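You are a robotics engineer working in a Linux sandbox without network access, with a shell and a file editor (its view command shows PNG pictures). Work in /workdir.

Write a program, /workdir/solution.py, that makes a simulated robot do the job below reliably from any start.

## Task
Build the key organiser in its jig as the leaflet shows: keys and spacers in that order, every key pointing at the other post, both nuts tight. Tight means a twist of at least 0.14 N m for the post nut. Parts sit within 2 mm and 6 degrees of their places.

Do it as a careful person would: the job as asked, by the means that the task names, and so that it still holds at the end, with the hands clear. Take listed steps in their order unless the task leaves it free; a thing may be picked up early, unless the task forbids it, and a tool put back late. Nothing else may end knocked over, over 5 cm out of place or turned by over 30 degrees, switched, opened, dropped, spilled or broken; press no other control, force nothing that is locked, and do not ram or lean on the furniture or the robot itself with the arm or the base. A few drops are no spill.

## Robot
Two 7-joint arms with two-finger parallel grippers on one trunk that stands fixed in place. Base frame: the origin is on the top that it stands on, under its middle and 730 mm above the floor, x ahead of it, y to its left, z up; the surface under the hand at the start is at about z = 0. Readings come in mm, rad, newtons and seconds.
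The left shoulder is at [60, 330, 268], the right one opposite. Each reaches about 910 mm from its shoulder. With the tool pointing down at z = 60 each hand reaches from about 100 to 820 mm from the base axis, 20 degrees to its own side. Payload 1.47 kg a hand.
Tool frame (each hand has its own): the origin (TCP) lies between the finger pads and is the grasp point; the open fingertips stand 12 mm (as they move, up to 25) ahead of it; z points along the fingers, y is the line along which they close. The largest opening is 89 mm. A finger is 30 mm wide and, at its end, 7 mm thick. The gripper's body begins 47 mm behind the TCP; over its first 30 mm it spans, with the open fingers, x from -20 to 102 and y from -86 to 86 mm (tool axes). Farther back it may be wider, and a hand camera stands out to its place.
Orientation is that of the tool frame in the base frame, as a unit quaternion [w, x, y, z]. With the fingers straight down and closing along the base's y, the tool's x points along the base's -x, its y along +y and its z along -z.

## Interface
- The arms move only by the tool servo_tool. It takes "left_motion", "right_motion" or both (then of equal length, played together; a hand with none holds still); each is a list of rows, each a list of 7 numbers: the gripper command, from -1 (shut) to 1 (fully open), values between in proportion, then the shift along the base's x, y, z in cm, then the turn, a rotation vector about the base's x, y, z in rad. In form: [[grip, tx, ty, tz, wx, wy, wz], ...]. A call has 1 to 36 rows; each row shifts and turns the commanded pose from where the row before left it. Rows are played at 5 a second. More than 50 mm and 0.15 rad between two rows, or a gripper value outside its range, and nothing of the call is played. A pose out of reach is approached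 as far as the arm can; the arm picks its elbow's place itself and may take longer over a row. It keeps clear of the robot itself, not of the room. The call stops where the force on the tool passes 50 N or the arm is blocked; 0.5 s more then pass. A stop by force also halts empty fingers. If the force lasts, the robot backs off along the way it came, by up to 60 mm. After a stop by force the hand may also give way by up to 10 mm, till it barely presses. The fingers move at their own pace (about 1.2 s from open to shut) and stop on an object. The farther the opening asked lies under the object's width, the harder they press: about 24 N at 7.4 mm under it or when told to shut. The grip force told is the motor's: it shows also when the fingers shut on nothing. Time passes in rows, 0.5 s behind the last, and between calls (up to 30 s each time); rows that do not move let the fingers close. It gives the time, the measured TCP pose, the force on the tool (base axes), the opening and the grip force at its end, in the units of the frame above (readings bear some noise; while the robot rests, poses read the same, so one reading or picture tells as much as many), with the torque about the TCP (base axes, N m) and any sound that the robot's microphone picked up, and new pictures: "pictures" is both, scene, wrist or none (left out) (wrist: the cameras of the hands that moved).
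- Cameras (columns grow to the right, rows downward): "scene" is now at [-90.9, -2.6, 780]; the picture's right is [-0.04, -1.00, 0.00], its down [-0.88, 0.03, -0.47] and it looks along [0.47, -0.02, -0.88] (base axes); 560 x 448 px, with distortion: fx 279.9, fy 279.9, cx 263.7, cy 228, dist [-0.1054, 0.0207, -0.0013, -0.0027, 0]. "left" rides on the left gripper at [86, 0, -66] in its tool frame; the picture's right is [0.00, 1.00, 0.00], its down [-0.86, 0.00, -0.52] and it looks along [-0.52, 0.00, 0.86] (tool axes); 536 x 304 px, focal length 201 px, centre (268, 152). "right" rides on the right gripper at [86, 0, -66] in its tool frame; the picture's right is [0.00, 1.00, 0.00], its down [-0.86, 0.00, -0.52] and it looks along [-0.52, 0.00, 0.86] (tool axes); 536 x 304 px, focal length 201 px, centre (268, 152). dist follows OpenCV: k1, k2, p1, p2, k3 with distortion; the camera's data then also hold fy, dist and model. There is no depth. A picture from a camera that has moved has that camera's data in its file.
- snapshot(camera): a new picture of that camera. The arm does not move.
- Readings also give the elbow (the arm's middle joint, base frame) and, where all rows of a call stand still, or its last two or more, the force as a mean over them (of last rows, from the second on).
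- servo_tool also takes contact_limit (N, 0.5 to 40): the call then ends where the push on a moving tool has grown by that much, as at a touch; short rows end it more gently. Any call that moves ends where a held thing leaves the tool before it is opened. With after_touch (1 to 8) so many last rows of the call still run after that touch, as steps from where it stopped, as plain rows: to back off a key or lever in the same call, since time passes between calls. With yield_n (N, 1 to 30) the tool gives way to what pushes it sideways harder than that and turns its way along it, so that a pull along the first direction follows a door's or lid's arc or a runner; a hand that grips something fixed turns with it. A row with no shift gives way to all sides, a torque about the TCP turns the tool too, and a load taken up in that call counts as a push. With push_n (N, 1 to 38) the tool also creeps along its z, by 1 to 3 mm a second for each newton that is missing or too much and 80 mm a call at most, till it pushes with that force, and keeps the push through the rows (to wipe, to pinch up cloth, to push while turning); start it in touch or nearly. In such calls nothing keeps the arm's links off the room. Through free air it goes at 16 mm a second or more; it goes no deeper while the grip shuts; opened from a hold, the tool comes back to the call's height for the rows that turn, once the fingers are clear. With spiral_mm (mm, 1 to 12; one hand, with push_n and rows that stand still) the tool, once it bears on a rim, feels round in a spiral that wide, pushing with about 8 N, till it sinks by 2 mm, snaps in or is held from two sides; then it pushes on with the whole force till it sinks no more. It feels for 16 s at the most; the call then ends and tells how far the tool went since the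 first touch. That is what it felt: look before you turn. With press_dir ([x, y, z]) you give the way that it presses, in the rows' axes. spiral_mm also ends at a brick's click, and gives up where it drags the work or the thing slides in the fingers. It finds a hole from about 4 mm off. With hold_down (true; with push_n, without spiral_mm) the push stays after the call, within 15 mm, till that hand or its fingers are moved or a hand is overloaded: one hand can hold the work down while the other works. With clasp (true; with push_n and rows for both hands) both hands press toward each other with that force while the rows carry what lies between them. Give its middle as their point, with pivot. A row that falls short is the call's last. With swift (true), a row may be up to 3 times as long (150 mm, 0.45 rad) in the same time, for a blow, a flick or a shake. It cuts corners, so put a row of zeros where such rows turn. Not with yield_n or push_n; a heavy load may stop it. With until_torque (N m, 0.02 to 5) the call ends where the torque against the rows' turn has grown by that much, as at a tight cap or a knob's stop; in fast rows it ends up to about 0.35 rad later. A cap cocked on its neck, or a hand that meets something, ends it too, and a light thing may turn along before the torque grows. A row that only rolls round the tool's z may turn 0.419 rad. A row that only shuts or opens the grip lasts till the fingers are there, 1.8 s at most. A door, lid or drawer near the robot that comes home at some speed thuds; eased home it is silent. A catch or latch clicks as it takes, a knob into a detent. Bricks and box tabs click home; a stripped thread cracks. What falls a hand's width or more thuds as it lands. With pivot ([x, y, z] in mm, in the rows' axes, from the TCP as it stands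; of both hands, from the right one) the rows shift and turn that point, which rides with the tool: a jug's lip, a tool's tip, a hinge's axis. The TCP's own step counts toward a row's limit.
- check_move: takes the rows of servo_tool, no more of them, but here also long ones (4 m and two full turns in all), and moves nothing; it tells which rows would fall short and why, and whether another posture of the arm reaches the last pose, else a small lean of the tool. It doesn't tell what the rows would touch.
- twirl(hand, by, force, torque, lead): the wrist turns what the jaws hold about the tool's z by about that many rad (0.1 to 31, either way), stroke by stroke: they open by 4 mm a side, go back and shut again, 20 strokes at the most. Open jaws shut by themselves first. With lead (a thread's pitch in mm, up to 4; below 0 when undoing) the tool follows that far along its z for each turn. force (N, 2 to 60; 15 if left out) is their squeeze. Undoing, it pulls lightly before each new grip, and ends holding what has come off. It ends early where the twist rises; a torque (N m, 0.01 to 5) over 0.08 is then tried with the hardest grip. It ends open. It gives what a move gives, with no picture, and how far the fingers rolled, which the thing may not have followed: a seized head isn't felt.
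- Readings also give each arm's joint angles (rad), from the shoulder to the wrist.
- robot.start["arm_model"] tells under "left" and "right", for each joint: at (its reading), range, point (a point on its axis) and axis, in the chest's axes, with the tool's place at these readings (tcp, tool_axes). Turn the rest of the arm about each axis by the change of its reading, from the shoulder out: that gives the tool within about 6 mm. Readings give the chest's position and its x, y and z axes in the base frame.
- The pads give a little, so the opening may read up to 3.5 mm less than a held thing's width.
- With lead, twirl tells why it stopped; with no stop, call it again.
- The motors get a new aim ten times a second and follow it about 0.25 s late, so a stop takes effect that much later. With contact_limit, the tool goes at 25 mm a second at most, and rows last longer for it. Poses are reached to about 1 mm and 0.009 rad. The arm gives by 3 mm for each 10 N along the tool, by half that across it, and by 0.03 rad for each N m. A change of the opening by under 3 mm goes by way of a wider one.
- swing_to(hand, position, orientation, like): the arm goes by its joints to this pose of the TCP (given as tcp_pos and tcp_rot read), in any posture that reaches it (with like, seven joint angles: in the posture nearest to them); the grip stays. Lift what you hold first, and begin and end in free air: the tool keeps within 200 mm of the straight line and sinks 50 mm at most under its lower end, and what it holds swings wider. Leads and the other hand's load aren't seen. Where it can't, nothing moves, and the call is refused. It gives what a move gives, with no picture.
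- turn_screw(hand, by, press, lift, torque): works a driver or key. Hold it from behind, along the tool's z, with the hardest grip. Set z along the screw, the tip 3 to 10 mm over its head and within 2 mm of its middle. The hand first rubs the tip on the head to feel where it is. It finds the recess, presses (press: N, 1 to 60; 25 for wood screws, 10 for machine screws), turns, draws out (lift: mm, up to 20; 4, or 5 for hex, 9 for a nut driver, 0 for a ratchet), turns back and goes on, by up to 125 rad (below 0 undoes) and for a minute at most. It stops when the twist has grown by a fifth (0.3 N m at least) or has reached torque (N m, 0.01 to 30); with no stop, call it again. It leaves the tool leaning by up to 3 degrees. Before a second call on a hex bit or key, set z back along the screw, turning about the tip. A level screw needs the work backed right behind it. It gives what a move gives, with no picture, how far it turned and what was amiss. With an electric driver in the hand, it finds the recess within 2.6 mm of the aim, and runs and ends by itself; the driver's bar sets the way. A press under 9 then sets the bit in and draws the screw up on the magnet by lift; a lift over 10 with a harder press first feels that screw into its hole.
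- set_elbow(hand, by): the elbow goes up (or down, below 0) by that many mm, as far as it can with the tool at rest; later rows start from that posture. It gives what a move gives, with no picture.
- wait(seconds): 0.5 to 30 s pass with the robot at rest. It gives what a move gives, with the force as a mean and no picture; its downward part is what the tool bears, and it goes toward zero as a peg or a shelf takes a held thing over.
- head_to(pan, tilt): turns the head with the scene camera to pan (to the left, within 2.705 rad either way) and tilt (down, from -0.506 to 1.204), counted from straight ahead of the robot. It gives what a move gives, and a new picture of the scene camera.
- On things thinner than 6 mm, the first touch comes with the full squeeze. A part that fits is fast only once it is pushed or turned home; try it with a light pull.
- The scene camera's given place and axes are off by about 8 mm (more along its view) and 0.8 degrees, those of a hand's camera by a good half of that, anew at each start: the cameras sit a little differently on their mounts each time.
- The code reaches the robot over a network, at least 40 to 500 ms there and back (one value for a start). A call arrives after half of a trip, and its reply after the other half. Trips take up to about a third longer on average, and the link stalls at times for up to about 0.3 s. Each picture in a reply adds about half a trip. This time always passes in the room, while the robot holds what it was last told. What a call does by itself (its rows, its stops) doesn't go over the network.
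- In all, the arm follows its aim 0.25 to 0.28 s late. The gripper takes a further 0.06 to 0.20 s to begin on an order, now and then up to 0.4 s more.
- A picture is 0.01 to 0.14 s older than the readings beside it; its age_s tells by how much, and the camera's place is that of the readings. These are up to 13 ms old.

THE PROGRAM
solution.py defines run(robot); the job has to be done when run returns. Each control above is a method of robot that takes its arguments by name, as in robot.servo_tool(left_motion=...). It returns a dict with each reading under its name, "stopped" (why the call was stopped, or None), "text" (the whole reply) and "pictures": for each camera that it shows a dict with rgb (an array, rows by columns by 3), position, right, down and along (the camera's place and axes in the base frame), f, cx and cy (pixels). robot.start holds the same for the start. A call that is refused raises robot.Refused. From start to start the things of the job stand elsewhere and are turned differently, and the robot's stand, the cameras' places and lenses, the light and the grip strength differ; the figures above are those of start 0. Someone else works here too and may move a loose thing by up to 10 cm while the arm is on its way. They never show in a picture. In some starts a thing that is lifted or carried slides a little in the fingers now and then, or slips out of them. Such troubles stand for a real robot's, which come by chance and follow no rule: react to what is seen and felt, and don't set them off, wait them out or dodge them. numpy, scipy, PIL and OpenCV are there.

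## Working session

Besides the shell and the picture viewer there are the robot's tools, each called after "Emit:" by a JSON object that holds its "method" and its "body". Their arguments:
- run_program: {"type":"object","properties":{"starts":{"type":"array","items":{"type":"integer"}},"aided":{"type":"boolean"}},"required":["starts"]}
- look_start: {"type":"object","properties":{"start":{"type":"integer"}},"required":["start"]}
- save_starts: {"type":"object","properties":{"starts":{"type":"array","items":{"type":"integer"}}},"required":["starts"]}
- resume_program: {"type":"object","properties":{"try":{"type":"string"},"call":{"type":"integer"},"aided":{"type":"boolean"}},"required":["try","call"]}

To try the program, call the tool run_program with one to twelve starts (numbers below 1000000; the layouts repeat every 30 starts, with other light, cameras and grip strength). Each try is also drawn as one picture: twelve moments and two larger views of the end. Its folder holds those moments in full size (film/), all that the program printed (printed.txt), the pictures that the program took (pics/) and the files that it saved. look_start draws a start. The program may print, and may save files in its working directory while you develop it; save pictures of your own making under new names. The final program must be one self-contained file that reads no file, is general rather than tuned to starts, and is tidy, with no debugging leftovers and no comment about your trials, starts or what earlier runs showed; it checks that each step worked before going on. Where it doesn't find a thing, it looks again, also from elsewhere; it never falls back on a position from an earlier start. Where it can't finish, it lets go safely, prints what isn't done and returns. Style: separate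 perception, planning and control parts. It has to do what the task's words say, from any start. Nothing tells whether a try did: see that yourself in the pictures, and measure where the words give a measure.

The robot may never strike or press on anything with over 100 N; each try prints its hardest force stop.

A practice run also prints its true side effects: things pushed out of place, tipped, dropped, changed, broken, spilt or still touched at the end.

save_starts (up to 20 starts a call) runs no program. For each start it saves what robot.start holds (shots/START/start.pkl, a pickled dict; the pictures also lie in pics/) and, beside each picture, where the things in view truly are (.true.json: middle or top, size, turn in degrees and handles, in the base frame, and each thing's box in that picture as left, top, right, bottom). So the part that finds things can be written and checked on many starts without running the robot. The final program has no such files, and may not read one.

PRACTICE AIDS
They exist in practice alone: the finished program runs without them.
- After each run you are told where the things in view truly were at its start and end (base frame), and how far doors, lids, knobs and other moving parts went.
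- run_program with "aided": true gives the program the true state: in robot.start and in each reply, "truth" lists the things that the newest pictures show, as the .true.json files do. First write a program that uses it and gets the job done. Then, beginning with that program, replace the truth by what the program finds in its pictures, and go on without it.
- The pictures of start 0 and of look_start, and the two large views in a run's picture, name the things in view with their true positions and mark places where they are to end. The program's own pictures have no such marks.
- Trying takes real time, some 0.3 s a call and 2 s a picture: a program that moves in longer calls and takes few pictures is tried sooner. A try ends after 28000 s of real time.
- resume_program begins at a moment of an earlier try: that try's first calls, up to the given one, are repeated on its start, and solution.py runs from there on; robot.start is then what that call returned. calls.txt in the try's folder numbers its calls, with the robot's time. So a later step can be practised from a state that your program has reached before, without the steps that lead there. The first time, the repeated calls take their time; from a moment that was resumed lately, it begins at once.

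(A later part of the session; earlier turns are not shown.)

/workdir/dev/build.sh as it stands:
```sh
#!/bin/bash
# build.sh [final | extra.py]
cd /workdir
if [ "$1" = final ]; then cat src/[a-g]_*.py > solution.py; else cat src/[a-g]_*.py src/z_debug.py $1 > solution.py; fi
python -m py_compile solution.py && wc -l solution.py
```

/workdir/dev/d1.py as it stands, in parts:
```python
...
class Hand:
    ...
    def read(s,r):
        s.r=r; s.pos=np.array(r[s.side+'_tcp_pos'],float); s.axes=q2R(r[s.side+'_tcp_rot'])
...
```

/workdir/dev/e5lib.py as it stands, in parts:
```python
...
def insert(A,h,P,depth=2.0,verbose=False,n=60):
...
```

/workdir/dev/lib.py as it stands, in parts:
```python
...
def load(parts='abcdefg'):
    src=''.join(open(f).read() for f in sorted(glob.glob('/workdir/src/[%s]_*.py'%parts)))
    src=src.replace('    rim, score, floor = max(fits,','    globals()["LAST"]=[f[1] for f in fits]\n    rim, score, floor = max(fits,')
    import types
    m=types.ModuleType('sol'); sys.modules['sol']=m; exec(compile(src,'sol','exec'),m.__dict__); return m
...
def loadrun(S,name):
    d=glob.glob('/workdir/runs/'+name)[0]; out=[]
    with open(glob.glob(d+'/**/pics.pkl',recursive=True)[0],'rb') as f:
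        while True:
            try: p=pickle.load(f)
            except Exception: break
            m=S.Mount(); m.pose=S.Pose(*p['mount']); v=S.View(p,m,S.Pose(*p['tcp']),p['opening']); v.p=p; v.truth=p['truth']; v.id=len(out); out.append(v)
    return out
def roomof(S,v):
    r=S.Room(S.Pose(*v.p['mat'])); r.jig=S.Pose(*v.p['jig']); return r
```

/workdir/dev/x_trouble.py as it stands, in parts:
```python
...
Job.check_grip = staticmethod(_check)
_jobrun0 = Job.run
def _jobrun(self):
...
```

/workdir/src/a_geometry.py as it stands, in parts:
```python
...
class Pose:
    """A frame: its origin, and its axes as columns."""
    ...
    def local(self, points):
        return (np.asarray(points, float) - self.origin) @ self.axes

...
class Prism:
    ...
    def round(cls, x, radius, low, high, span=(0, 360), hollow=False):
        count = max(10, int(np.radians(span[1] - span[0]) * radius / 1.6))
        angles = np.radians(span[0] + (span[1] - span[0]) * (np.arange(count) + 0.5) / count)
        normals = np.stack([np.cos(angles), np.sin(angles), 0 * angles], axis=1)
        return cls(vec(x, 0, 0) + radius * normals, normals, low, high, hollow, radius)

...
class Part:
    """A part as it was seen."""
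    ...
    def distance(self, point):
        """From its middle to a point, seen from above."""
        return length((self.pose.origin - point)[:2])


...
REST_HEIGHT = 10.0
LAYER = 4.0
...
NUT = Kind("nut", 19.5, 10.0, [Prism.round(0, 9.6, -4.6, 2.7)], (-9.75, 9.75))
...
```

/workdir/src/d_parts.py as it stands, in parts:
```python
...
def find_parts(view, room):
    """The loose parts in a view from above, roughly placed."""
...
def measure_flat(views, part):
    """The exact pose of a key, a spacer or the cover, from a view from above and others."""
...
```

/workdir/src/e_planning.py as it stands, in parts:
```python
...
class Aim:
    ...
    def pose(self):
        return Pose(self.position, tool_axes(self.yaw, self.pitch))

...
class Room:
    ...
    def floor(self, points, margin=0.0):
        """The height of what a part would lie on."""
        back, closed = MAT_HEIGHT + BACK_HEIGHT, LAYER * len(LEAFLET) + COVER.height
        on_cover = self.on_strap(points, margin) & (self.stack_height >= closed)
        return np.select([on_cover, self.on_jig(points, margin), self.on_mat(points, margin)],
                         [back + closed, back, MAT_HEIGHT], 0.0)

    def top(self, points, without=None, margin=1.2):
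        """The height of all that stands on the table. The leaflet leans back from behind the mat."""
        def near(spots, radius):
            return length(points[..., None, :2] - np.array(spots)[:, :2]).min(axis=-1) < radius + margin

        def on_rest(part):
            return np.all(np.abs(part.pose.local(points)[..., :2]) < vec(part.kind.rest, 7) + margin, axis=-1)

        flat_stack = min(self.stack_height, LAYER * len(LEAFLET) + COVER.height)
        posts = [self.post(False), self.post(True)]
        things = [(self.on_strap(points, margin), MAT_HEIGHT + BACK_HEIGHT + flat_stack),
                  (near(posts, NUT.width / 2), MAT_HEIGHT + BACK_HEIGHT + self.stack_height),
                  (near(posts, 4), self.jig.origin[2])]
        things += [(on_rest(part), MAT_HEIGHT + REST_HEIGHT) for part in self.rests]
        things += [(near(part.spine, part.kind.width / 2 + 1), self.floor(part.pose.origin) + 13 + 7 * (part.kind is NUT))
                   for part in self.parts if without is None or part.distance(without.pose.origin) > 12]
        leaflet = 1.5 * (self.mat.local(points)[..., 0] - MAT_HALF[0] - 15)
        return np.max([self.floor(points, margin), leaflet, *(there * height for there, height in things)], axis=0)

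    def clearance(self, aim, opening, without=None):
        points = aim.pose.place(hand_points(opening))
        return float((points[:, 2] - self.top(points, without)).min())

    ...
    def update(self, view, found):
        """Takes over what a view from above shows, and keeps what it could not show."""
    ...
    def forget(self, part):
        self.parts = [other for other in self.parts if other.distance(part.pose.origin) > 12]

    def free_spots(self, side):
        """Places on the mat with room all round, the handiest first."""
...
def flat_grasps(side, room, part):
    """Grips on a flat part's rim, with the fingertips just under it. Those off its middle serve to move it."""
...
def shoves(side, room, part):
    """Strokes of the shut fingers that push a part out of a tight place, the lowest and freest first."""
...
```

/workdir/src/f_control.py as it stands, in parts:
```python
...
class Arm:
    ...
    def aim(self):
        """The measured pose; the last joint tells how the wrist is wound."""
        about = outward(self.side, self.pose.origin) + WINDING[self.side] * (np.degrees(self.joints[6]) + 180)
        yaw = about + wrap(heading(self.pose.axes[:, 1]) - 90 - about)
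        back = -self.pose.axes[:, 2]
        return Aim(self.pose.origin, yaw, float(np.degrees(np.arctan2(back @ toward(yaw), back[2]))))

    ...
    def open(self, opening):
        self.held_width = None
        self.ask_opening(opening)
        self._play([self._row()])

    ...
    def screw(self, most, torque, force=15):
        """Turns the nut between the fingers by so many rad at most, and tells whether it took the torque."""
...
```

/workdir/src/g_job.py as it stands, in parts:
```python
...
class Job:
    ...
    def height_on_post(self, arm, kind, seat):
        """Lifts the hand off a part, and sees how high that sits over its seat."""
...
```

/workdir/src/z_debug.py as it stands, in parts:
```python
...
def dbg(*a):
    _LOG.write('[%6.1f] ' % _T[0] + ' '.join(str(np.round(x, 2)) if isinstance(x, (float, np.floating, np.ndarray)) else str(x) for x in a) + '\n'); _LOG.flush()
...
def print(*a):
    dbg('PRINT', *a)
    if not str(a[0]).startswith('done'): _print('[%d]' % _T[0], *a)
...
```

```bash
cd /workdir; cat src/c_outlines.py src/d_parts.py; cat dev/lib.py dev/lint.py dev/t_grasp.py
```

```text
# ======================================================================================
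# Perception: fitting a known outline to the edges in pictures
# ======================================================================================

def visible_edges(shape, pose, eye):
    """Points on the edges of a shape that an eye can see, and the edges' directions there."""
    eye = pose.local(eye)
    points, directions = [], []
    for prism in shape:
        tall = prism.high - prism.low > 5
        facing = (np.sum((eye - prism.points) * prism.normals, axis=1) > 0) & (not prism.hollow)
        for z, face_shows in ((prism.high, eye[2] > prism.high), (prism.low, eye[2] <= prism.low)):
            shown = facing | face_shows if tall else facing ^ face_shows
            points.append(prism.points[shown] + z * UP)
            directions.append(np.cross(UP, prism.normals[shown]))
        if prism.grooved:
            front = prism.points[angle_between(eye - prism.points, prism.normals) < 55]
            points += [front + z * UP for z in np.linspace(prism.low + 1.5, prism.high - 1.5, 4)]
            directions.append(np.tile(UP, (4 * len(front), 1)))
        middle = prism.points.mean(axis=0)
        sight = at_height(eye - middle, 0)
        if tall and length(sight) > 2 * prism.radius + 0.2 * abs(eye[2]):
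            opening = np.degrees(np.arccos(prism.radius / length(sight)))
            heights = np.outer(np.linspace(prism.low + 1, prism.high - 1, 6), UP)
            for side in (-1, 1):
                points.append(middle + prism.radius * toward(heading(sight) + side * opening) + heights)
                directions.append(np.tile(UP, (len(heights), 1)))
    return pose.place(np.concatenate(points)), np.concatenate(directions) @ pose.axes.T


def edge_scores(view, shape, pose, shifts):
    """For each shift of the pose: how well the picture's edges follow the shape's, and how much is in sight."""
    points, directions = visible_edges(shape, pose, view.pose.origin)
    u, v = perpendicular(view.project(points + directions) - view.project(points)).T
    pixels = view.project(points + shifts[:, None])
    xx, xy, yy = np.moveaxis(remap(view.slopes, pixels), -1, 0)
    across = np.sqrt(np.maximum(xx * u * u + 2 * xy * u * v + yy * v * v, 0))
    along = np.sqrt(np.maximum(xx * v * v - 2 * xy * u * v + yy * u * u, 0))
    seen = view.sees(pixels)
    return ((across - along) / (across + along + 2.0) * seen).mean(axis=1), seen.mean(axis=1)


def search_outline(views, shape, poses, shifts):
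    """The best of the poses, each tried at every shift, and its score from 0 to 1."""
    best = (-np.inf, None)
    for pose in poses:
        total, seen = np.sum([edge_scores(view, shape, pose, shifts) for view in views], axis=0)
        scores = total / np.maximum(seen, 0.6 * len(views))
        if scores.max() > best[0]:
            best = (scores.max(), pose.shifted(shifts[scores.argmax()]))
    return best[1], best[0]


def shifts_within(reach, step, heights=(0.0,)):
    offsets = np.arange(-reach, reach + step / 2, step)
    return np.concatenate([plane_points(offsets, offsets, z).reshape(-1, 3) for z in heights])


def refine_outline(views, shape, pose, spread, axes=np.eye(3)):
    """Draws the pose onto the edges near it. Spread tells how far it may shift along and turn about the axes."""
    spread = np.array(spread, float)
    free = spread > 0
    start, numbers = pose, np.zeros(free.sum())

    def moved(values):
        twist = np.zeros(6)
        twist[free] = values
        return Pose(start.origin + axes @ twist[:3],
                    Rotation.from_rotvec(axes @ twist[3:], degrees=True).as_matrix() @ start.axes)

    for reach in (2.5, 1.5, 1.25):
        matches = [match_edges(view, shape, pose, reach) for view in views]

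        def misses(values):
            trial = moved(values)
            return np.concatenate([weight * np.sum((view.project(trial.place(local)) - pixels) * normals, axis=1)
                                   for view, (local, pixels, normals, weight) in zip(views, matches)]
                                  + [0.5 * values / spread[free]])

        numbers = least_squares(misses, numbers, loss="soft_l1", f_scale=0.4, max_nfev=15).x
        pose = moved(numbers)
    return pose, search_outline(views, shape, [pose], np.zeros((1, 3)))[1]


def match_edges(view, shape, pose, reach):
    """For points on the shape's edges: the pixel of the nearest true edge, its normal, and a weight."""
    points, directions = visible_edges(shape, pose, view.pose.origin)
    pixels = view.project(points)
    normals = perpendicular(view.project(points + directions) - pixels)
    step = 0.25
    across = np.arange(-reach - 2, reach + 2.01, step)
    band = (pixels[:, None, None] + across[:, None, None] * normals[:, None, None]
            + np.arange(-1.0, 2.0)[:, None] * perpendicular(normals)[:, None, None])
    profile = remap(view.tones, band, cv2.INTER_CUBIC).mean(axis=2)
    near = np.abs(across) <= reach
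    slope = length(np.gradient(ndimage.gaussian_filter1d(profile, 0.5 / step, axis=1), step, axis=1))
    place, strength = peaks(slope[:, near])
    weight = strength / (strength + 3.0) * view.sees(band[:, near, 1]).all(axis=1)
    return pose.local(points), pixels + (step * place - reach)[:, None] * normals, normals, weight


# ======================================================================================
# Perception: the jig and the parts
# ======================================================================================

HUES = {"red": 0, "leather": 23, "yellow": 48, "green": 144, "mat": 161, "blue": 224}
RING = np.array([toward(angle) for angle in range(0, 360, 20)])


def colour_name(view, pose, dark=1.1):
    """The colour of the disc at this pose; a grey one is black if its value is below dark."""
    colour = view.colour_at(pose.place(7 * RING))
    if colour is None:
        return None
    hue, saturation, value = view.hsv(colour)
    if saturation < 0.16:
        return "black" if value < dark else "white"
    return min(HUES, key=lambda name: abs(wrap(hue - HUES[name])))


def blade_heading(view, middle):
    """The way that a brass blade points from a key's head, and how surely."""
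    headings = np.arange(0, 360, 3)
    blade = plane_points(np.arange(15, 38, 2.0), (-1.5, 0, 1.5)).reshape(-1, 3)
    beside = plane_points(np.arange(20, 38, 2.0), (-8, 8)).reshape(-1, 3)
    shares = [view.shows("brass", np.array([Pose.level(middle, yaw).place(points) for yaw in headings])).mean(axis=1)
              for points in (blade, beside)]
    scores = ndimage.gaussian_filter1d(shares[0] - 0.7 * shares[1], 1.5, mode="wrap")
    return float(headings[scores.argmax()]), scores.max()


def local_peaks(scores, least, radius):
    return zip(*np.nonzero((scores == ndimage.maximum_filter(scores, 2 * radius + 1)) & (scores > least)))


def find_parts(view, room):
    """The loose parts in a view from above, roughly placed."""
    cell, eye = 1.5, view.pose.origin
    reach = 1.15 * (eye[2] - MAT_HEIGHT)
    points = plane_points(*(np.arange(middle - reach, middle + reach, cell) for middle in eye[:2]))
    points[..., 2] = room.floor(points) + 9
    open_view = (view.sees(view.project(points)) & (length((points - eye)[..., :2]) < reach)
                 & room.in_sight(points, eye))

    def roundness(radius):
        scores, middle = np.zeros(open_view.shape), view.on_plane(view.middle, MAT_HEIGHT)
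        total, seen = edge_scores(view, [Prism.round(0, radius, 0, 0)], Pose(middle), points[open_view] - middle)
        scores[open_view] = total / np.maximum(seen, 0.8)
        return scores

    parts = find_covers(view, room, points, open_view)
    discs, small_discs = roundness(12.2), ndimage.maximum_filter(roundness(9.85), 5)
    for place in local_peaks(discs, 0.25, 6):
        pose = Pose(points[place])
        yaw, sureness = blade_heading(view, pose.origin)
        colour = colour_name(view, pose, dark=0.85 if sureness > 0.45 else 1.1)
        if colour in dict(LEAFLET) and sureness > 0.45:
            parts.append(Part(KEY, colour, Pose.level(pose.origin, yaw), discs[place]))
        elif colour == "black" and discs[place] > small_discs[place] and is_plain(view, pose):
            parts.append(Part(SPACER, colour, pose, discs[place]))

    grey = ndimage.uniform_filter(view.shows("grey", points), 7) > 0.6
    too_big = ndimage.maximum_filter(discs, 13) > ndimage.maximum_filter(small_discs, 9) + 0.2
    nuts = (small_discs + np.minimum(gleam(view, points, cell), 0.6)) * (open_view & grey & ~too_big)
    for place in local_peaks(ndimage.gaussian_filter(nuts, 1.5), 0.22, 8):
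        if all(length((part.spine - points[place])[:, :2]).min() > 17 for part in parts):
            parts.append(Part(NUT, "steel", Pose(points[place]), nuts[place]))
    return [part for part in parts if not room.is_fixture(part.pose.origin, eye)]


def is_plain(view, pose):
    """Whether the disc is evenly dark, as a spacer is and a nut that mirrors its surroundings is not."""
    lightness = np.log(remap(view.smooth, view.project(pose.place(np.r_[6 * RING, 8.5 * RING]))).mean(axis=1) + 1)
    return np.percentile(lightness, 90) - np.percentile(lightness, 10) < 0.45


def gleam(view, points, cell):
    """How much each point stands out as a bright spot; lines and edges don't."""
    pixels = view.project(points)
    seen = view.sees(pixels)
    lightness = np.log(remap(view.rgb.min(axis=2), pixels) + 10)
    lightness = lightness[tuple(ndimage.distance_transform_edt(~seen, return_distances=False, return_indices=True))]
    width = 3.5 / cell
    rows, columns = np.gradient(ndimage.gaussian_filter(lightness, width))
    (a, b), c = np.gradient(rows), np.gradient(columns, axis=1)
    weaker_bend = -(a + c) / 2 - np.hypot((a - c) / 2, b)
    return 4 * width ** 2 * np.maximum(weaker_bend, 0) * ndimage.binary_erosion(seen, iterations=3)


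def find_covers(view, room, points, open_view):
    leather = (view.shows("leather", points) > 0.5) & open_view & ~room.on_jig(points, 6)
    labels, count = ndimage.label(ndimage.binary_opening(ndimage.binary_closing(leather, iterations=2), iterations=3))
    covers = []
    for label in range(1, count + 1):
        patch = points[labels == label]
        if len(patch) > 500:
            along = np.linalg.eigh(np.cov(patch[:, :2].T))[1][:, 1]
            poses = [Pose.level(patch.mean(axis=0), heading(along) + change) for change in (-4, 0, 4)]
            pose, score = search_outline([view], COVER.shape, poses, shifts_within(15, 1.5))
            covers += [Part(COVER, "leather", pose, score)] * int(score > 0.2)
    return covers


def find_jig(views, mat):
    """The jig's frame, from views of the empty back. Its x points away from the ring."""
    top = mat.origin[2] + BACK_HEIGHT + POST_LENGTH
    points = mat.place(plane_points(np.arange(-60, 60, 2.0), np.arange(-140, 140, 2.0), BACK_HEIGHT))
    off_mat = np.median([np.where(view.sees(view.project(points)), 1 - remap(view.green, view.project(points)), 0)
                         for view in views], axis=0) > 0.5
    labels, _ = ndimage.label(off_mat)
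    block = points[labels == np.bincount(labels[off_mat], minlength=1).argmax()]
    along = heading(np.linalg.eigh(np.cov(block[:, :2].T))[1][:, 1])
    poses = [Pose.level(at_height(block.mean(axis=0), top), along + change) for change in (-4, -2, 0, 2, 4)]
    jig, _ = search_outline(views, BACK_SHAPE + POSTS_SHAPE, poses, shifts_within(36, 1.5))
    jig, score = refine_outline(views, BACK_SHAPE + POSTS_SHAPE, jig, (3, 3, 0, 0, 0, 3))
    jig, _ = refine_outline(views, POSTS_SHAPE, jig, (1, 1, 0, 0, 0, 1))
    ring_side = jig.local(block.mean(axis=0))[0]
    return Pose.level(jig.origin, jig.yaw + 180 * (ring_side > 0)) if score > 0.2 else None


def along_sight(view, point, heights):
    """Shifts of a point that change its height but not where the view shows it."""
    ray = point - view.pose.origin
    return np.outer(heights, ray / ray[2])


def measure_flat(views, part):
    """The exact pose of a key, a spacer or the cover, from a view from above and others."""
    kind, above = part.kind, views[0]
    turns = (-4, -2, 0, 2, 4) if kind.period else (0,)
    poses = [Pose.level(part.pose.origin, part.pose.yaw + change) for change in turns]
    if kind is KEY:
        poses += [pose @ Pose(axes=turn("x", 180)) for pose in poses]
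    pose, _ = search_outline([above], kind.shape, poses, shifts_within(4, 0.5))
    pose, _ = search_outline(views, kind.shape, [pose], along_sight(above, pose.origin, np.arange(-26, 27, 0.5)))
    pose, _ = refine_outline(views, kind.shape, pose, (3, 3, 3, 0, 0, 4 * bool(kind.period)))
    score = min(search_outline([view], kind.shape, [pose], np.zeros((1, 3)))[1] for view in views)
    return Part(kind, part.colour, pose, score)


def measure_nut(views, part, room):
    """The exact pose of a nut, with its z from the hole toward the cap. It is fitted by its knurled rim."""
    knurled = [replace(NUT_RIM[0], grooved=True)]
    fits = []
    for floor in np.unique(room.floor(part.pose.origin + shifts_within(12, 1.0)).round(1)):
        standing = [Pose(at_height(part.pose.origin, floor + NUT.height / 2 + way * NUT_RIM_OFFSET)) for way in (-1, 1)]
        lying = [Pose(at_height(part.pose.origin, floor + NUT.width / 2), turn("z", yaw) @ turn("y", 90))
                 for yaw in range(0, 180, 10)]
        for poses, spread in ((standing, (3, 3, 0, 0, 0, 0)), (lying, (3, 3, 0, 0, 0, 5))):
            rim, _ = search_outline(views, knurled, poses, shifts_within(12, 1.0))
            rim, _ = refine_outline(views, NUT_RIM, rim, spread)
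            fits.append((rim, search_outline(views, knurled, [rim], np.zeros((1, 3)))[1], floor))
    rim, score, floor = max(fits, key=lambda fit: fit[1])
    flipped = rim @ Pose(axes=turn("x", 180))
    above, below = (hole_darkness(views, trial, room) for trial in (rim, flipped))
    turned_over = (0.2 if above is None else above) > (0.2 if below is None else below)
    pose = (flipped if turned_over else rim) @ Pose(NUT_RIM_OFFSET * UP)
    if abs(pose.axes[2, 2]) > 0.7:
        pose = Pose(at_height(pose.origin, floor + NUT.height / 2), pose.axes)
    return Part(NUT, part.colour, pose, score, above is None and below is None)


def hole_darkness(views, pose, room):
    """How much darker the middle of the rim's upper face is than all around it; None where no view shows it."""
    values = []
    height = NUT_RIM[0].high
    face = shifts_within(1.0, 0.5, (height,))[:, None]
    for view in views:
        sight = unit(view.pose.origin - pose.origin)
        ray = pose.place(height * UP) + np.outer(np.arange(1, 40), sight) - 3 * UP
        middle, around = (view.project(pose.place(face + radius * RING)) for radius in (0.8, 5.0))
        if (angle_between(sight, pose.axes[:, 2]) < 68 and view.sees(around).all()
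                and np.all(ray[:, 2] > room.floor(ray))):
            middle, around = (np.log(remap(view.rgb.mean(axis=2), pixels) + 8) for pixels in (middle, around))
            values.append((np.percentile(around, 20, axis=1) - middle.mean(axis=1)).max())
    return np.mean(sorted(values)[-2:]) if values else None


def measure_held(view, kind, expected):
    """The pose of a held part in the tool's frame, taking its depth between the fingers as expected."""
    tool, shape = view.tool, kind.shape
    turns = np.arange(-6, 7, 2) if kind.period else (0,)
    poses = [tool @ Pose(expected.origin, turn("z", change) @ expected.axes) for change in turns]
    pose, _ = search_outline([view], shape, poses, np.outer(np.arange(-8, 8.1, 0.4), tool.axes[:, 0]))
    pose, score = refine_outline([view], shape, pose, (3, 0.3, 0, 0, 0, 4 * bool(kind.period)), tool.axes)
    return tool.inverse() @ pose, score


def measure_on_post(view, kind, seat):
    """How high a part sits over its seat, and how well its outline shows there."""
    shape = KEY_HEAD if kind is KEY else kind.shape
    pose, score = search_outline([view], shape, [seat], shifts_within(0.5, 0.5, np.arange(-1.5, 9, 0.5)))
    return pose.origin[2] - seat.origin[2], score


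def measure_key_turn(view, seat):
    """How far the topmost key is turned about its post from its seat, seen across its straight back."""
    changes = np.arange(-40, 40.1, 0.5)
    inside, outside = (plane_points(np.arange(17, 37, 1.5), ys, 1.0).reshape(-1, 3) for ys in ((2.5, 3.5), (5.5, 6.5)))
    scores = []
    for change in changes:
        pivot = seat.place((KEY.hole, 0, 0))
        pose = Pose(pivot, turn("z", change) @ seat.axes) @ Pose((-KEY.hole, 0, 0))
        brass = [view.shows("brass", pose.place(points)).mean() for points in (inside, outside)]
        scores.append(edge_scores(view, KEY_SPINE, pose, np.zeros((1, 3)))[0][0] + 0.5 * (brass[0] - brass[1]))
    scores = ndimage.gaussian_filter1d(scores, 1.5)
    return changes[scores.argmax()], scores.max()
import glob,pickle,sys
import numpy as np
np.set_printoptions(suppress=True,precision=2,linewidth=200)
def load(parts='abcdefg'):
    src=''.join(open(f).read() for f in sorted(glob.glob('/workdir/src/[%s]_*.py'%parts)))
    src=src.replace('    rim, score, floor = max(fits,','    globals()["LAST"]=[f[1] for f in fits]\n    rim, score, floor = max(fits,')
    import types
    m=types.ModuleType('sol'); sys.modules['sol']=m; exec(compile(src,'sol','exec'),m.__dict__); return m
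def calib(S,P,side,tags=('survey','cal','jig')):
    mt=S.Mount(); Q=[p for p in P if p['side']==side]
    V=[S.View(p,mt,S.Pose(*p['tcp']),p.get('opening',89)) for p in Q]
    for v,p in zip(V,Q): v.tag=p.get('tag'); v.truth=p.get('truth')
    W=[v for v in V if v.tag in tags]
    C=S.Calibration(mt,S.find_mat(W[:1],[0]))
    for v in W: C.add(v)
    C.finish(); return C,V
def overlay(S,v,shape,pose,size=60,k=5,gain=.7,centre=None):
    import cv2
    c=v.project(pose.origin if centre is None else centre); c=np.round(c)
    im=cv2.getRectSubPix(v.rgb,(size,size),(float(c[0])-.5,float(c[1])-.5)); o=c-size/2
    im=(255*(im.clip(0,255)/255)**gain).astype(np.uint8)[...,::-1]; im=cv2.resize(im,None,fx=k,fy=k,interpolation=cv2.INTER_CUBIC)
    if shape is not None:
      for u in v.project(S.visible_edges(shape,pose,v.pose.origin)[0]):
        cv2.circle(im,tuple(int(round(a)) for a in (u-o+.5)*k-.5),1,(0,255,255),-1)
    return im[::-1,::-1].copy()
def loadrun(S,name):
    d=glob.glob('/workdir/runs/'+name)[0]; out=[]
    with open(glob.glob(d+'/**/pics.pkl',recursive=True)[0],'rb') as f:
        while True:
            try: p=pickle.load(f)
            except Exception: break
            m=S.Mount(); m.pose=S.Pose(*p['mount']); v=S.View(p,m,S.Pose(*p['tcp']),p['opening']); v.p=p; v.truth=p['truth']; v.id=len(out); out.append(v)
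    return out
def roomof(S,v):
    r=S.Room(S.Pose(*v.p['mat'])); r.jig=S.Pose(*v.p['jig']); return r
"""undefined names, unknown attributes, unused definitions, long lines"""
import ast,builtins,glob,re,sys
src=''.join(open(f).read() for f in sorted(glob.glob('/workdir/src/[a-g]_*.py')))
tree=ast.parse(src)
top=set(dir(builtins))
for n in tree.body:
    if isinstance(n,(ast.FunctionDef,ast.ClassDef)): top.add(n.name)
    elif isinstance(n,(ast.Import,ast.ImportFrom)): top|={(a.asname or a.name) for a in n.names}
    elif isinstance(n,ast.Assign): top|={x.id for t in n.targets for x in ast.walk(t) if isinstance(x,ast.Name)}
def check(fn):
    loc={a.arg for x in ast.walk(fn) if isinstance(x,ast.arguments) for a in x.args+x.kwonlyargs+[y for y in (x.vararg,x.kwarg) if y]}
    st={x.id for x in ast.walk(fn) if isinstance(x,ast.Name) and isinstance(x.ctx,ast.Store)}
    loc|=st|{x.name for x in ast.walk(fn) if isinstance(x,(ast.FunctionDef,ast.ExceptHandler)) and x.name}
    ld={x.id for x in ast.walk(fn) if isinstance(x,ast.Name) and isinstance(x.ctx,ast.Load)}
    for n in ld-loc-top: print('undefined',n,'in',fn.name)
    for n in (st|{a.arg for a in fn.args.args})-ld-{'_','self','cls'}: print('unused local',n,'in',fn.name)
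for n in tree.body:
    if isinstance(n,ast.FunctionDef): check(n)
    if isinstance(n,ast.ClassDef):
        for m in n.body:
            if isinstance(m,ast.FunctionDef): check(m)
defs={x.name for x in ast.walk(tree) if isinstance(x,(ast.FunctionDef,ast.ClassDef))}|{x.attr for x in ast.walk(tree) if isinstance(x,ast.Attribute) and isinstance(x.ctx,ast.Store)}|{x.target.id for x in ast.walk(tree) if isinstance(x,ast.AnnAssign)}|{t.id for c in tree.body if isinstance(c,ast.ClassDef) for x in c.body if isinstance(x,ast.Assign) for t in x.targets}
for x in ast.walk(tree):
    if isinstance(x,ast.Attribute) and isinstance(x.value,ast.Name) and x.value.id in('self','arm','room','grasp','aim','part','view','job','step','kind','seat','held') and x.attr not in defs: print('unknown attr',x.value.id,x.attr,x.lineno)
for n in (top-set(dir(builtins)))|defs:
    if len(re.findall(r'\b'+n+r'\b',src))<2 and not n.startswith('__'): print('unused',n)
print('long lines',[i+1 for i,l in enumerate(src.split('\n')) if len(l)>120])
import sys,time; sys.path.insert(0,'dev')
from lib import *
S=load()
V=loadrun(S,'012_start2'); v=V[35]; room=roomof(S,v); room.update(v,S.find_parts(v,room))
nut=S.measure_nut(V[35:38],S.Part(S.NUT,'',S.Pose((195,-224,9))),room); print(nut.pose.origin,nut.pose.axes[:,2],nut.doubtful,room.mat.origin)
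t=time.time()
for g in S.nut_grasps('right',room,nut): print(g.aim.position,round(g.aim.yaw),g.aim.pitch,g.release_pitch,(g.aim.pose.inverse()@nut.pose).origin)
print(time.time()-t)
```

```bash
cd /workdir; python - <<'E'
import re
p='src/e_planning.py'; s=open(p).read()
old='''        things += [(near(part.spine, part.kind.width / 2 + 1), self.floor(part.pose.origin) + 13 + 7 * (part.kind is NUT))
                   for part in self.parts if without is None or part.distance(without.pose.origin) > 12]
'''
new='''        for part in self.parts:
            if without is None or part.distance(without.pose.origin) > 12:
                tallest = NUT.width if part.kind is NUT else REST_HEIGHT + LAYER - 1
                things.append((near(part.spine, part.kind.width / 2 + 1), self.floor(part.pose.origin) + tallest))
'''
assert old in s; open(p,'w').write(s.replace(old,new))
p='dev/lib.py'; s=open(p).read()
s=s.replace("m.pose=S.Pose(*p['mount']);","m.pose=S.Pose(*p['mount']); m.lift=p.get('lift',0);"); open(p,'w').write(s)
E
python dev/lint.py; ls runs; for s in 85 66 71 48 50 89 63; do echo == $s; cut -c1-200 runs/014_start$s/log.txt | grep -v "find_parts\|\] open" | grep -A7 INJECT | tail -9; done
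```

```text
long lines []
002_start1
004_start0
005_start0
006_start0
007_start0
008_start0
009_start0
010_start0
011_start13
011_start2
011_start25
011_start26
012_start2
012_start25
012_start26
013_start30
013_start32
013_start33
013_start35
013_start38
013_start39
013_start41
013_start42
013_start43
013_start44
013_start55
013_start57
014_start48
014_start50
014_start63
014_start66
014_start71
014_start74
014_start85
014_start89
015_start74
== 85
--
[ 572.9] INJECT drop key 0.63 [346.5  53.5 114.2]
[ 575.7] PRINT white key on the far post (layer 5): it slipped out of the left hand
[ 586.4] measure_flat #80 white key [346.95  58.57  17.97] -85.56 up 1.0 score 0.73 [('house key', [349.0, 44.0, 17.0], -85.0, 0)] (0s)
[ 593.0] shut_on True 24.7 [347.1  58.6  41.3] 94 0 [-0.1  0.  -0.2] (1s)
[ 596.6] measure_held #82 key expected [-0.11  0.   23.33] -0.23 seen [ 1.05  0.32 23.33] -0.1 score 0.41 w 24.7 tool [345.2 -25.5 110.6] [('house key', [14.6, 0.0, 24.5], -90.0, 1)] (0s)
[ 608.7] find_post True [ 0.47 -0.62 -2.12] [0.8 1.  0. ] (10s)
[ 610.4] slide_down True [-0.5  0.8  3.9] (2s)
[ 612.8] measure_on_post #83 key height -1.0 score 0.47 white [('house key', [345.0, -39.0, 41.0], -89.0, 0), ('key space', [345.0, -86.0, 41.0], -90.0, 0), ('house key', [345.0, -68.0, 45.0], 90.0, 0
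== 66
--
[ 391.1] INJECT drop key 0.31 [308.1  91.  114.3]
[ 396.8] PRINT green key on the post by the ring (layer 4): it slipped out of the left hand
[ 445.3] measure_flat #56 green key [304.78  95.57  22.51] -39.84 up 1.0 score 0.54 [('house key', [316.0, 87.0, 21.0], -38.0, 12)] (0s)
[ 445.3] PRINT green key on the post by the ring (layer 4): the left hand can't get at it
[ 453.2] measure_flat #58 green key [305.46  95.51  21.65] -39.58 up 1.0 score 0.48 [('house key', [316.0, 87.0, 21.0], -38.0, 12)] (0s)
[ 453.2] PRINT green key on the post by the ring (layer 4): the left hand can't get at it
[ 519.9] measure_flat #75 green key [304.53  95.99  22.98] -40.1 up 1.0 score 0.53 [('house key', [316.0, 87.0, 21.0], -38.0, 12)] (0s)
[ 519.9] PRINT green key on the post by the ring (layer 4): the right hand can't get at it
== 71
[ 230.9] INJECT drop key 0.76 [332.2 -79.3 114.1]
[ 234.7] PRINT blue key on the post by the ring (layer 2): it slipped out of the left hand
[ 317.5] measure_flat #42 blue key [314.61 -83.01  10.21] 101.67 up -1.0 score 0.08 [] (0s)
[ 373.7] PRINT blue key on the post by the ring (layer 2): no such part was found
[ 401.4] measure_flat #60 blue key [317.73 -78.8    9.47] 106.62 up -1.0 score 0.15 [] (0s)
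[ 450.4] PRINT blue key on the post by the ring (layer 2): no such part was found
[ 504.3] PRINT blue key on the post by the ring (layer 2): no such part was found
[ 565.2] measure_flat #103 blue key [313.01 -75.75  12.12] 100.07 up -1.0 score 0.09 [] (0s)
== 48
--
[ 503.1] INJECT drop spacer 0.77 [312.1 -85.8 114.8]
[ 507.0] PRINT spacer on the far post (layer 4): it slipped out of the right hand
[ 517.7] measure_flat #62 spacer [337.71 -85.71  16.57] 0.0 up 1.0 score 0.41 [('key spacer', [337.0, -86.0, 17.0], -83.0, 180)] (0s)
[ 517.7] PRINT spacer on the far post (layer 4): the right hand can't get at it
[ 524.4] measure_flat #64 spacer [ 360.07 -353.67   25.75] 0.0 up 1.0 score 0.36 [('key spacer', [360.0, -354.0, 25.0], -90.0, 0)] (0s)
[ 530.6] shut_on True 22.9 [ 359.9 -353.2   48.1] -90 0 [ 0.3 -0.4  0. ] (1s)
[ 535.2] measure_held #66 spacer expected [-0.4   0.   22.35] 90.0 seen [ 0.2   0.11 22.35] 90.0 score 0.31 w 22.9 tool [295.6 -21.2 110.1] [('key spacer', [-0.7, 0.4, 23.1], -90.0, 1)] (0s)
[ 544.3] find_post True [-0.16 -0.14 -2.35] [-0.5  0.7  0.4] (7s)
== 50
--
[ 761.3] INJECT drop cover 0.73 [322.9 -54.8 113. ]
[ 764.1] PRINT cover on both posts (layer 6): it slipped out of the left hand
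[ 776.4] measure_flat #76 cover [286.33 -58.44  17.13] 75.25 up 1.0 score 0.74 [('organiser co', [287.0, -58.0, 17.0], -105.0, 180)] (0s)
[ 776.4] PRINT cover on both posts (layer 6): the left hand can't get at it
[ 788.0] measure_flat #78 cover [286.62 -58.74  17.04] 75.33 up 1.0 score 0.76 [('organiser co', [287.0, -58.0, 17.0], -105.0, 180)] (0s)
[ 788.0] PRINT cover on both posts (layer 6): the left hand can't get at it
[ 820.2] measure_flat #85 cover [286.79 -58.86  17.32] 75.39 up 1.0 score 0.75 [('organiser co', [287.0, -58.0, 17.0], -105.0, 180)] (0s)
[ 820.2] PRINT cover on both posts (layer 6): the right hand can't get at it
== 89
--
[ 683.5] INJECT drop cover 0.38 [240.4 -51.8 112.9]
[ 686.2] PRINT cover on both posts (layer 6): it slipped out of the left hand
[ 697.3] measure_flat #73 cover [242.12 -52.06  18.11] 90.52 up 1.0 score 0.75 [('organiser co', [242.0, -52.0, 17.0], -89.0, 0)] (0s)
[ 697.3] PRINT cover on both posts (layer 6): the left hand can't get at it
[ 707.8] measure_flat #75 cover [242.31 -51.63  18.18] 90.45 up 1.0 score 0.75 [('organiser co', [242.0, -52.0, 17.0], -89.0, 0)] (0s)
[ 707.8] PRINT cover on both posts (layer 6): the left hand can't get at it
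[ 721.5] measure_flat #77 cover [241.7  -51.83  17.2 ] 90.56 up 1.0 score 0.77 [('organiser co', [242.0, -52.0, 17.0], -89.0, 0)] (0s)
[ 721.5] PRINT cover on both posts (layer 6): the right hand can't get at it
== 63
[ 382.6] INJECT drop key 0.33 [258.1 136.1 116. ]
[ 388.3] PRINT green key on the post by the ring (layer 4): it slipped out of the left hand
[ 421.0] measure_flat #52 green key [263.22 138.21  15.75] -29.64 up 1.0 score 0.56 [('house key', [276.0, 132.0, 17.0], -29.0, 0)] (0s)
[ 421.0] PRINT green key on the post by the ring (layer 4): the left hand can't get at it
[ 454.5] measure_flat #60 green key [263.66 138.29  16.02] -29.87 up 1.0 score 0.57 [('house key', [276.0, 132.0, 17.0], -29.0, 0)] (0s)
[ 454.5] PRINT green key on the post by the ring (layer 4): the left hand can't get at it
[ 514.0] measure_flat #77 green key [262.78 138.81  16.65] -29.63 up 1.0 score 0.57 [('house key', [276.0, 132.0, 17.0], -29.0, 0)] (0s)
[ 514.0] PRINT green key on the post by the ring (layer 4): the right hand can't get at it
```

```bash
cd /workdir; cat > dev/t_rec.py <<'E'
import sys,time; sys.path.insert(0,'dev')
from lib import *
from itertools import islice
S=load()
def case(run,idx,kind,colour,stack,side):
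    V=loadrun(S,run); 
    log=open(glob.glob('/workdir/runs/'+run+'/log.txt')[0]).read()
    import re
    ids=[int(x) for x in re.findall(r'find_parts #(\d+)',log)]
    first_meas=int(re.findall(r'measure_flat #(\d+)',log)[0])
    room=roomof(S,V[idx])
    for i in ids:
        if i<first_meas: room.update(V[i],S.find_parts(V[i],room))
    room.rests=[p for p in room.parts if p.kind is not S.NUT]
    # forget picked ones
    for m in re.finditer(r'measure_flat #(\d+) (.*?) \[\s*(\S+)\s+(\S+)',log):
        if int(m.group(1))<idx: room.forget(S.Part(S.KEY,'',S.Pose((float(m.group(3)),float(m.group(4)),0))))
    room.stack_height=stack
    room.update(V[idx],S.find_parts(V[idx],room))
    cand=[p for p in room.parts if p.kind is kind and p.colour==colour]
    g=min(cand,key=lambda p:p.distance(V[idx].pose.origin))
    part=S.measure_flat(V[idx:idx+2],g)
    print('==',run,idx,part.name,part.pose.origin,round(part.pose.yaw),round(part.score,2),'jig-local',room.jig.local(part.pose.origin))
    t=time.time()
    for gr in islice(S.flat_grasps(side,room,part),4): print('  grasp',gr.aim.position,round(gr.aim.yaw),gr.width,gr.spare,gr.release_pitch,round(room.clearance(gr.aim,gr.width+gr.spare,part),1))
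    print('  t',round(time.time()-t,1)); t=time.time()
    for a,b in S.shoves(side,room,part)[:3]: print('  shove',a.position,b.position,round(a.yaw))
    print('  t',round(time.time()-t,1)); t=time.time()
    print('  free',room.free_spots(side)[:24:3][:,:2].round().tolist(),round(time.time()-t,1))
case('014_start85',45,S.SPACER,'black',12,'right')
case('014_start66',56,S.KEY,'green',12,'left')
case('014_start71',42,S.KEY,'blue',4,'left')
case('014_start48',62,S.SPACER,'black',16,'right')
case('014_start50',76,S.COVER,'leather',20,'left')
case('014_start89',73,S.COVER,'leather',20,'left')
case('014_start63',52,S.KEY,'green',12,'left')
E
OMP_NUM_THREADS=1 python dev/t_rec.py
```

```text
== 014_start85 45 spacer [ 346.57 -174.93   16.13] 0 0.51 jig-local [-121.15   -1.26  -53.07]
  grasp [ 346.57 -174.93   40.6 ] -90 23.0 12 None 0.9
  grasp [ 346.57 -174.93   40.6 ] -60 23.0 12 None 0.9
  grasp [ 346.57 -174.93   40.6 ] -120 23.0 12 None 0.9
  grasp [ 346.57 -174.93   40.6 ] 0 23.0 12 None 0.9
  t 0.0
  shove [ 322.07 -174.93   40.2 ] [ 372.07 -174.93   40.2 ] -90
  shove [ 323.93 -184.31   40.2 ] [ 370.12 -165.18   40.2 ] -67
  shove [ 369.2  -184.31   40.2 ] [ 323.01 -165.18   40.2 ] -112
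  t 1.2
  free [[240.0, 66.0], [280.0, -194.0], [280.0, 46.0], [280.0, -354.0], [260.0, -354.0], [240.0, -354.0], [420.0, -174.0], [440.0, -174.0]] 0.1
== 014_start66 56 green key [304.78  95.57  22.51] -40 0.54 jig-local [199.3   41.23 -46.69]
  grasp [327.81  76.35  40.6 ] 140 9.0 12 0.0 0.4
  grasp [327.81  76.35  40.6 ] 140 9.0 6 0.0 0.4
  grasp [332.42  72.51  40.6 ] 140 9.0 12 0.0 0.4
  grasp [332.42  72.51  40.6 ] 140 9.0 6 0.0 0.4
  t 0.0
  shove [312.44 121.87  40.2 ] [316.94  72.07  40.2 ] 5
  shove [319.06  48.54  40.2 ] [314.57  98.34  40.2 ] 5
  shove [339.19  51.44  40.2 ] [315.98  95.73  40.2 ] 28
  t 1.0
  free [[240.0, 36.0], [260.0, 16.0], [241.0, 156.0], [240.0, -224.0], [260.0, -224.0], [260.0, -244.0], [280.0, -244.0], [280.0, -264.0]] 0.1
== 014_start71 42 blue key [314.61 -83.01  10.21] 102 0.08 jig-local [ 20.92  29.79 -58.99]
  t 0.1
  shove [ 309.97 -110.01   63.6 ] [299.86 -61.04  63.6 ] 12
  shove [315.13 -27.05  63.6 ] [305.74 -76.16  63.6 ] 169
  shove [ 328.93 -104.11   67.6 ] [300.84 -62.74  67.6 ] 34
  t 1.2
  free [[239.0, 35.0], [259.0, 15.0], [339.0, 15.0], [439.0, -5.0], [259.0, -325.0], [439.0, -85.0], [239.0, -385.0], [439.0, -125.0]] 0.1
== 014_start48 62 spacer [337.71 -85.71  16.57] 0 0.41 jig-local [-32.22 -42.15 -52.63]
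  grasp [337.71 -85.71  40.6 ] 0 23.0 12 None 0.9
  grasp [337.71 -85.71  40.6 ] -180 23.0 12 None 0.9
  grasp [337.71 -85.71  40.6 ] 0 23.0 6 None 0.6
  grasp [337.71 -85.71  40.6 ] -180 23.0 6 None 0.6
  t 0.0
  shove [ 337.71 -110.21   40.2 ] [337.71 -60.21  40.2 ] -180
  shove [337.71 -61.21  40.2 ] [ 337.71 -111.21   40.2 ] 0
  shove [ 347.71 -110.21   40.2 ] [347.71 -60.21  40.2 ] -180
  t 0.9
  free [[190.0, 66.0], [230.0, 66.0], [250.0, 66.0], [210.0, -194.0], [210.0, -214.0], [210.0, -234.0], [210.0, -254.0], [190.0, -274.0]] 0.0
== 014_start50 76 cover [286.33 -58.44  17.13] 75 0.74 jig-local [ -4.75  58.37 -52.07]
  t 0.0
  shove [277.69   5.08  40.2 ] [284.43 -44.47  40.2 ] 8
  shove [ 294.48 -118.3    40.2 ] [287.74 -68.76  40.2 ] 8
  shove [ 279.96 -121.91   40.2 ] [292.69 -73.56  40.2 ] 165
  t 0.7
  free [[239.0, 45.0], [259.0, 65.0], [299.0, 65.0], [339.0, 66.0], [359.0, 66.0], [240.0, -175.0], [260.0, -175.0], [260.0, -195.0]] 0.1
== 014_start89 73 cover [242.12 -52.06  18.11] 91 0.75 jig-local [  1.23  53.13 -51.09]
  t 0.0
  shove [ 242.69 -115.06   40.2 ] [242.24 -65.06  40.2 ] 1
  shove [241.52  14.93  40.2 ] [241.97 -35.06  40.2 ] 1
  shove [ 252.69 -114.97   40.2 ] [252.24 -64.97  40.2 ] 1
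  t 0.7
  free [[190.0, 46.0], [230.0, 66.0], [270.0, 66.0], [310.0, 106.0], [330.0, 66.0], [190.0, -174.0], [190.0, -194.0], [190.0, -214.0]] 0.0
== 014_start63 52 green key [263.22 138.21  15.75] -30 0.56 jig-local [192.25  32.   -53.45]
  grasp [263.22 138.21  40.6 ] 150 25.0 12 None 1.1
  grasp [268.43 135.24  40.6 ] 150 25.0 6 0.0 0.7
  grasp [272.78 132.77  40.6 ] 150 25.0 6 0.0 0.7
  grasp [289.29 123.37  40.6 ] 150 9.0 12 0.0 0.4
  t 0.0
  shove [297.01  94.74  40.2 ] [266.32 134.21  40.2 ] 38
  shove [266.1  165.45  40.2 ] [279.35 117.23  40.2 ] 15
  shove [304.91 100.87  40.2 ] [274.22 140.35  40.2 ] 38
  t 1.0
  free [[190.0, 65.0], [250.0, 65.0], [190.0, 205.0], [350.0, 45.0], [370.0, 65.0], [390.0, 65.0], [230.0, -215.0], [230.0, -235.0]] 0.1
```

```bash
cd /workdir; cat > dev/x_short.py <<'E'

_init0 = Job.__init__
def _init(self, robot):
    _init0(self, robot)
    self.to_do = [self.to_do[0]] + self.to_do[-4:-2]
Job.__init__ = _init
def _screw_down(self, arm, seat):
    arm.screw(9, 0.19)
    arm.open(NUT.width + 12)
    dbg('SHORT height', self.height_on_post(arm, NUT, seat))
Job.screw_down = _screw_down
E
python - <<'E'
p='/workdir/dev/x_trouble.py'; s=open(p).read()
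s=s[:s.index('_jobrun0')]; open(p,'w').write(s)
E
dev/build.sh dev/x_short.py
```

```text
1841 solution.py
```

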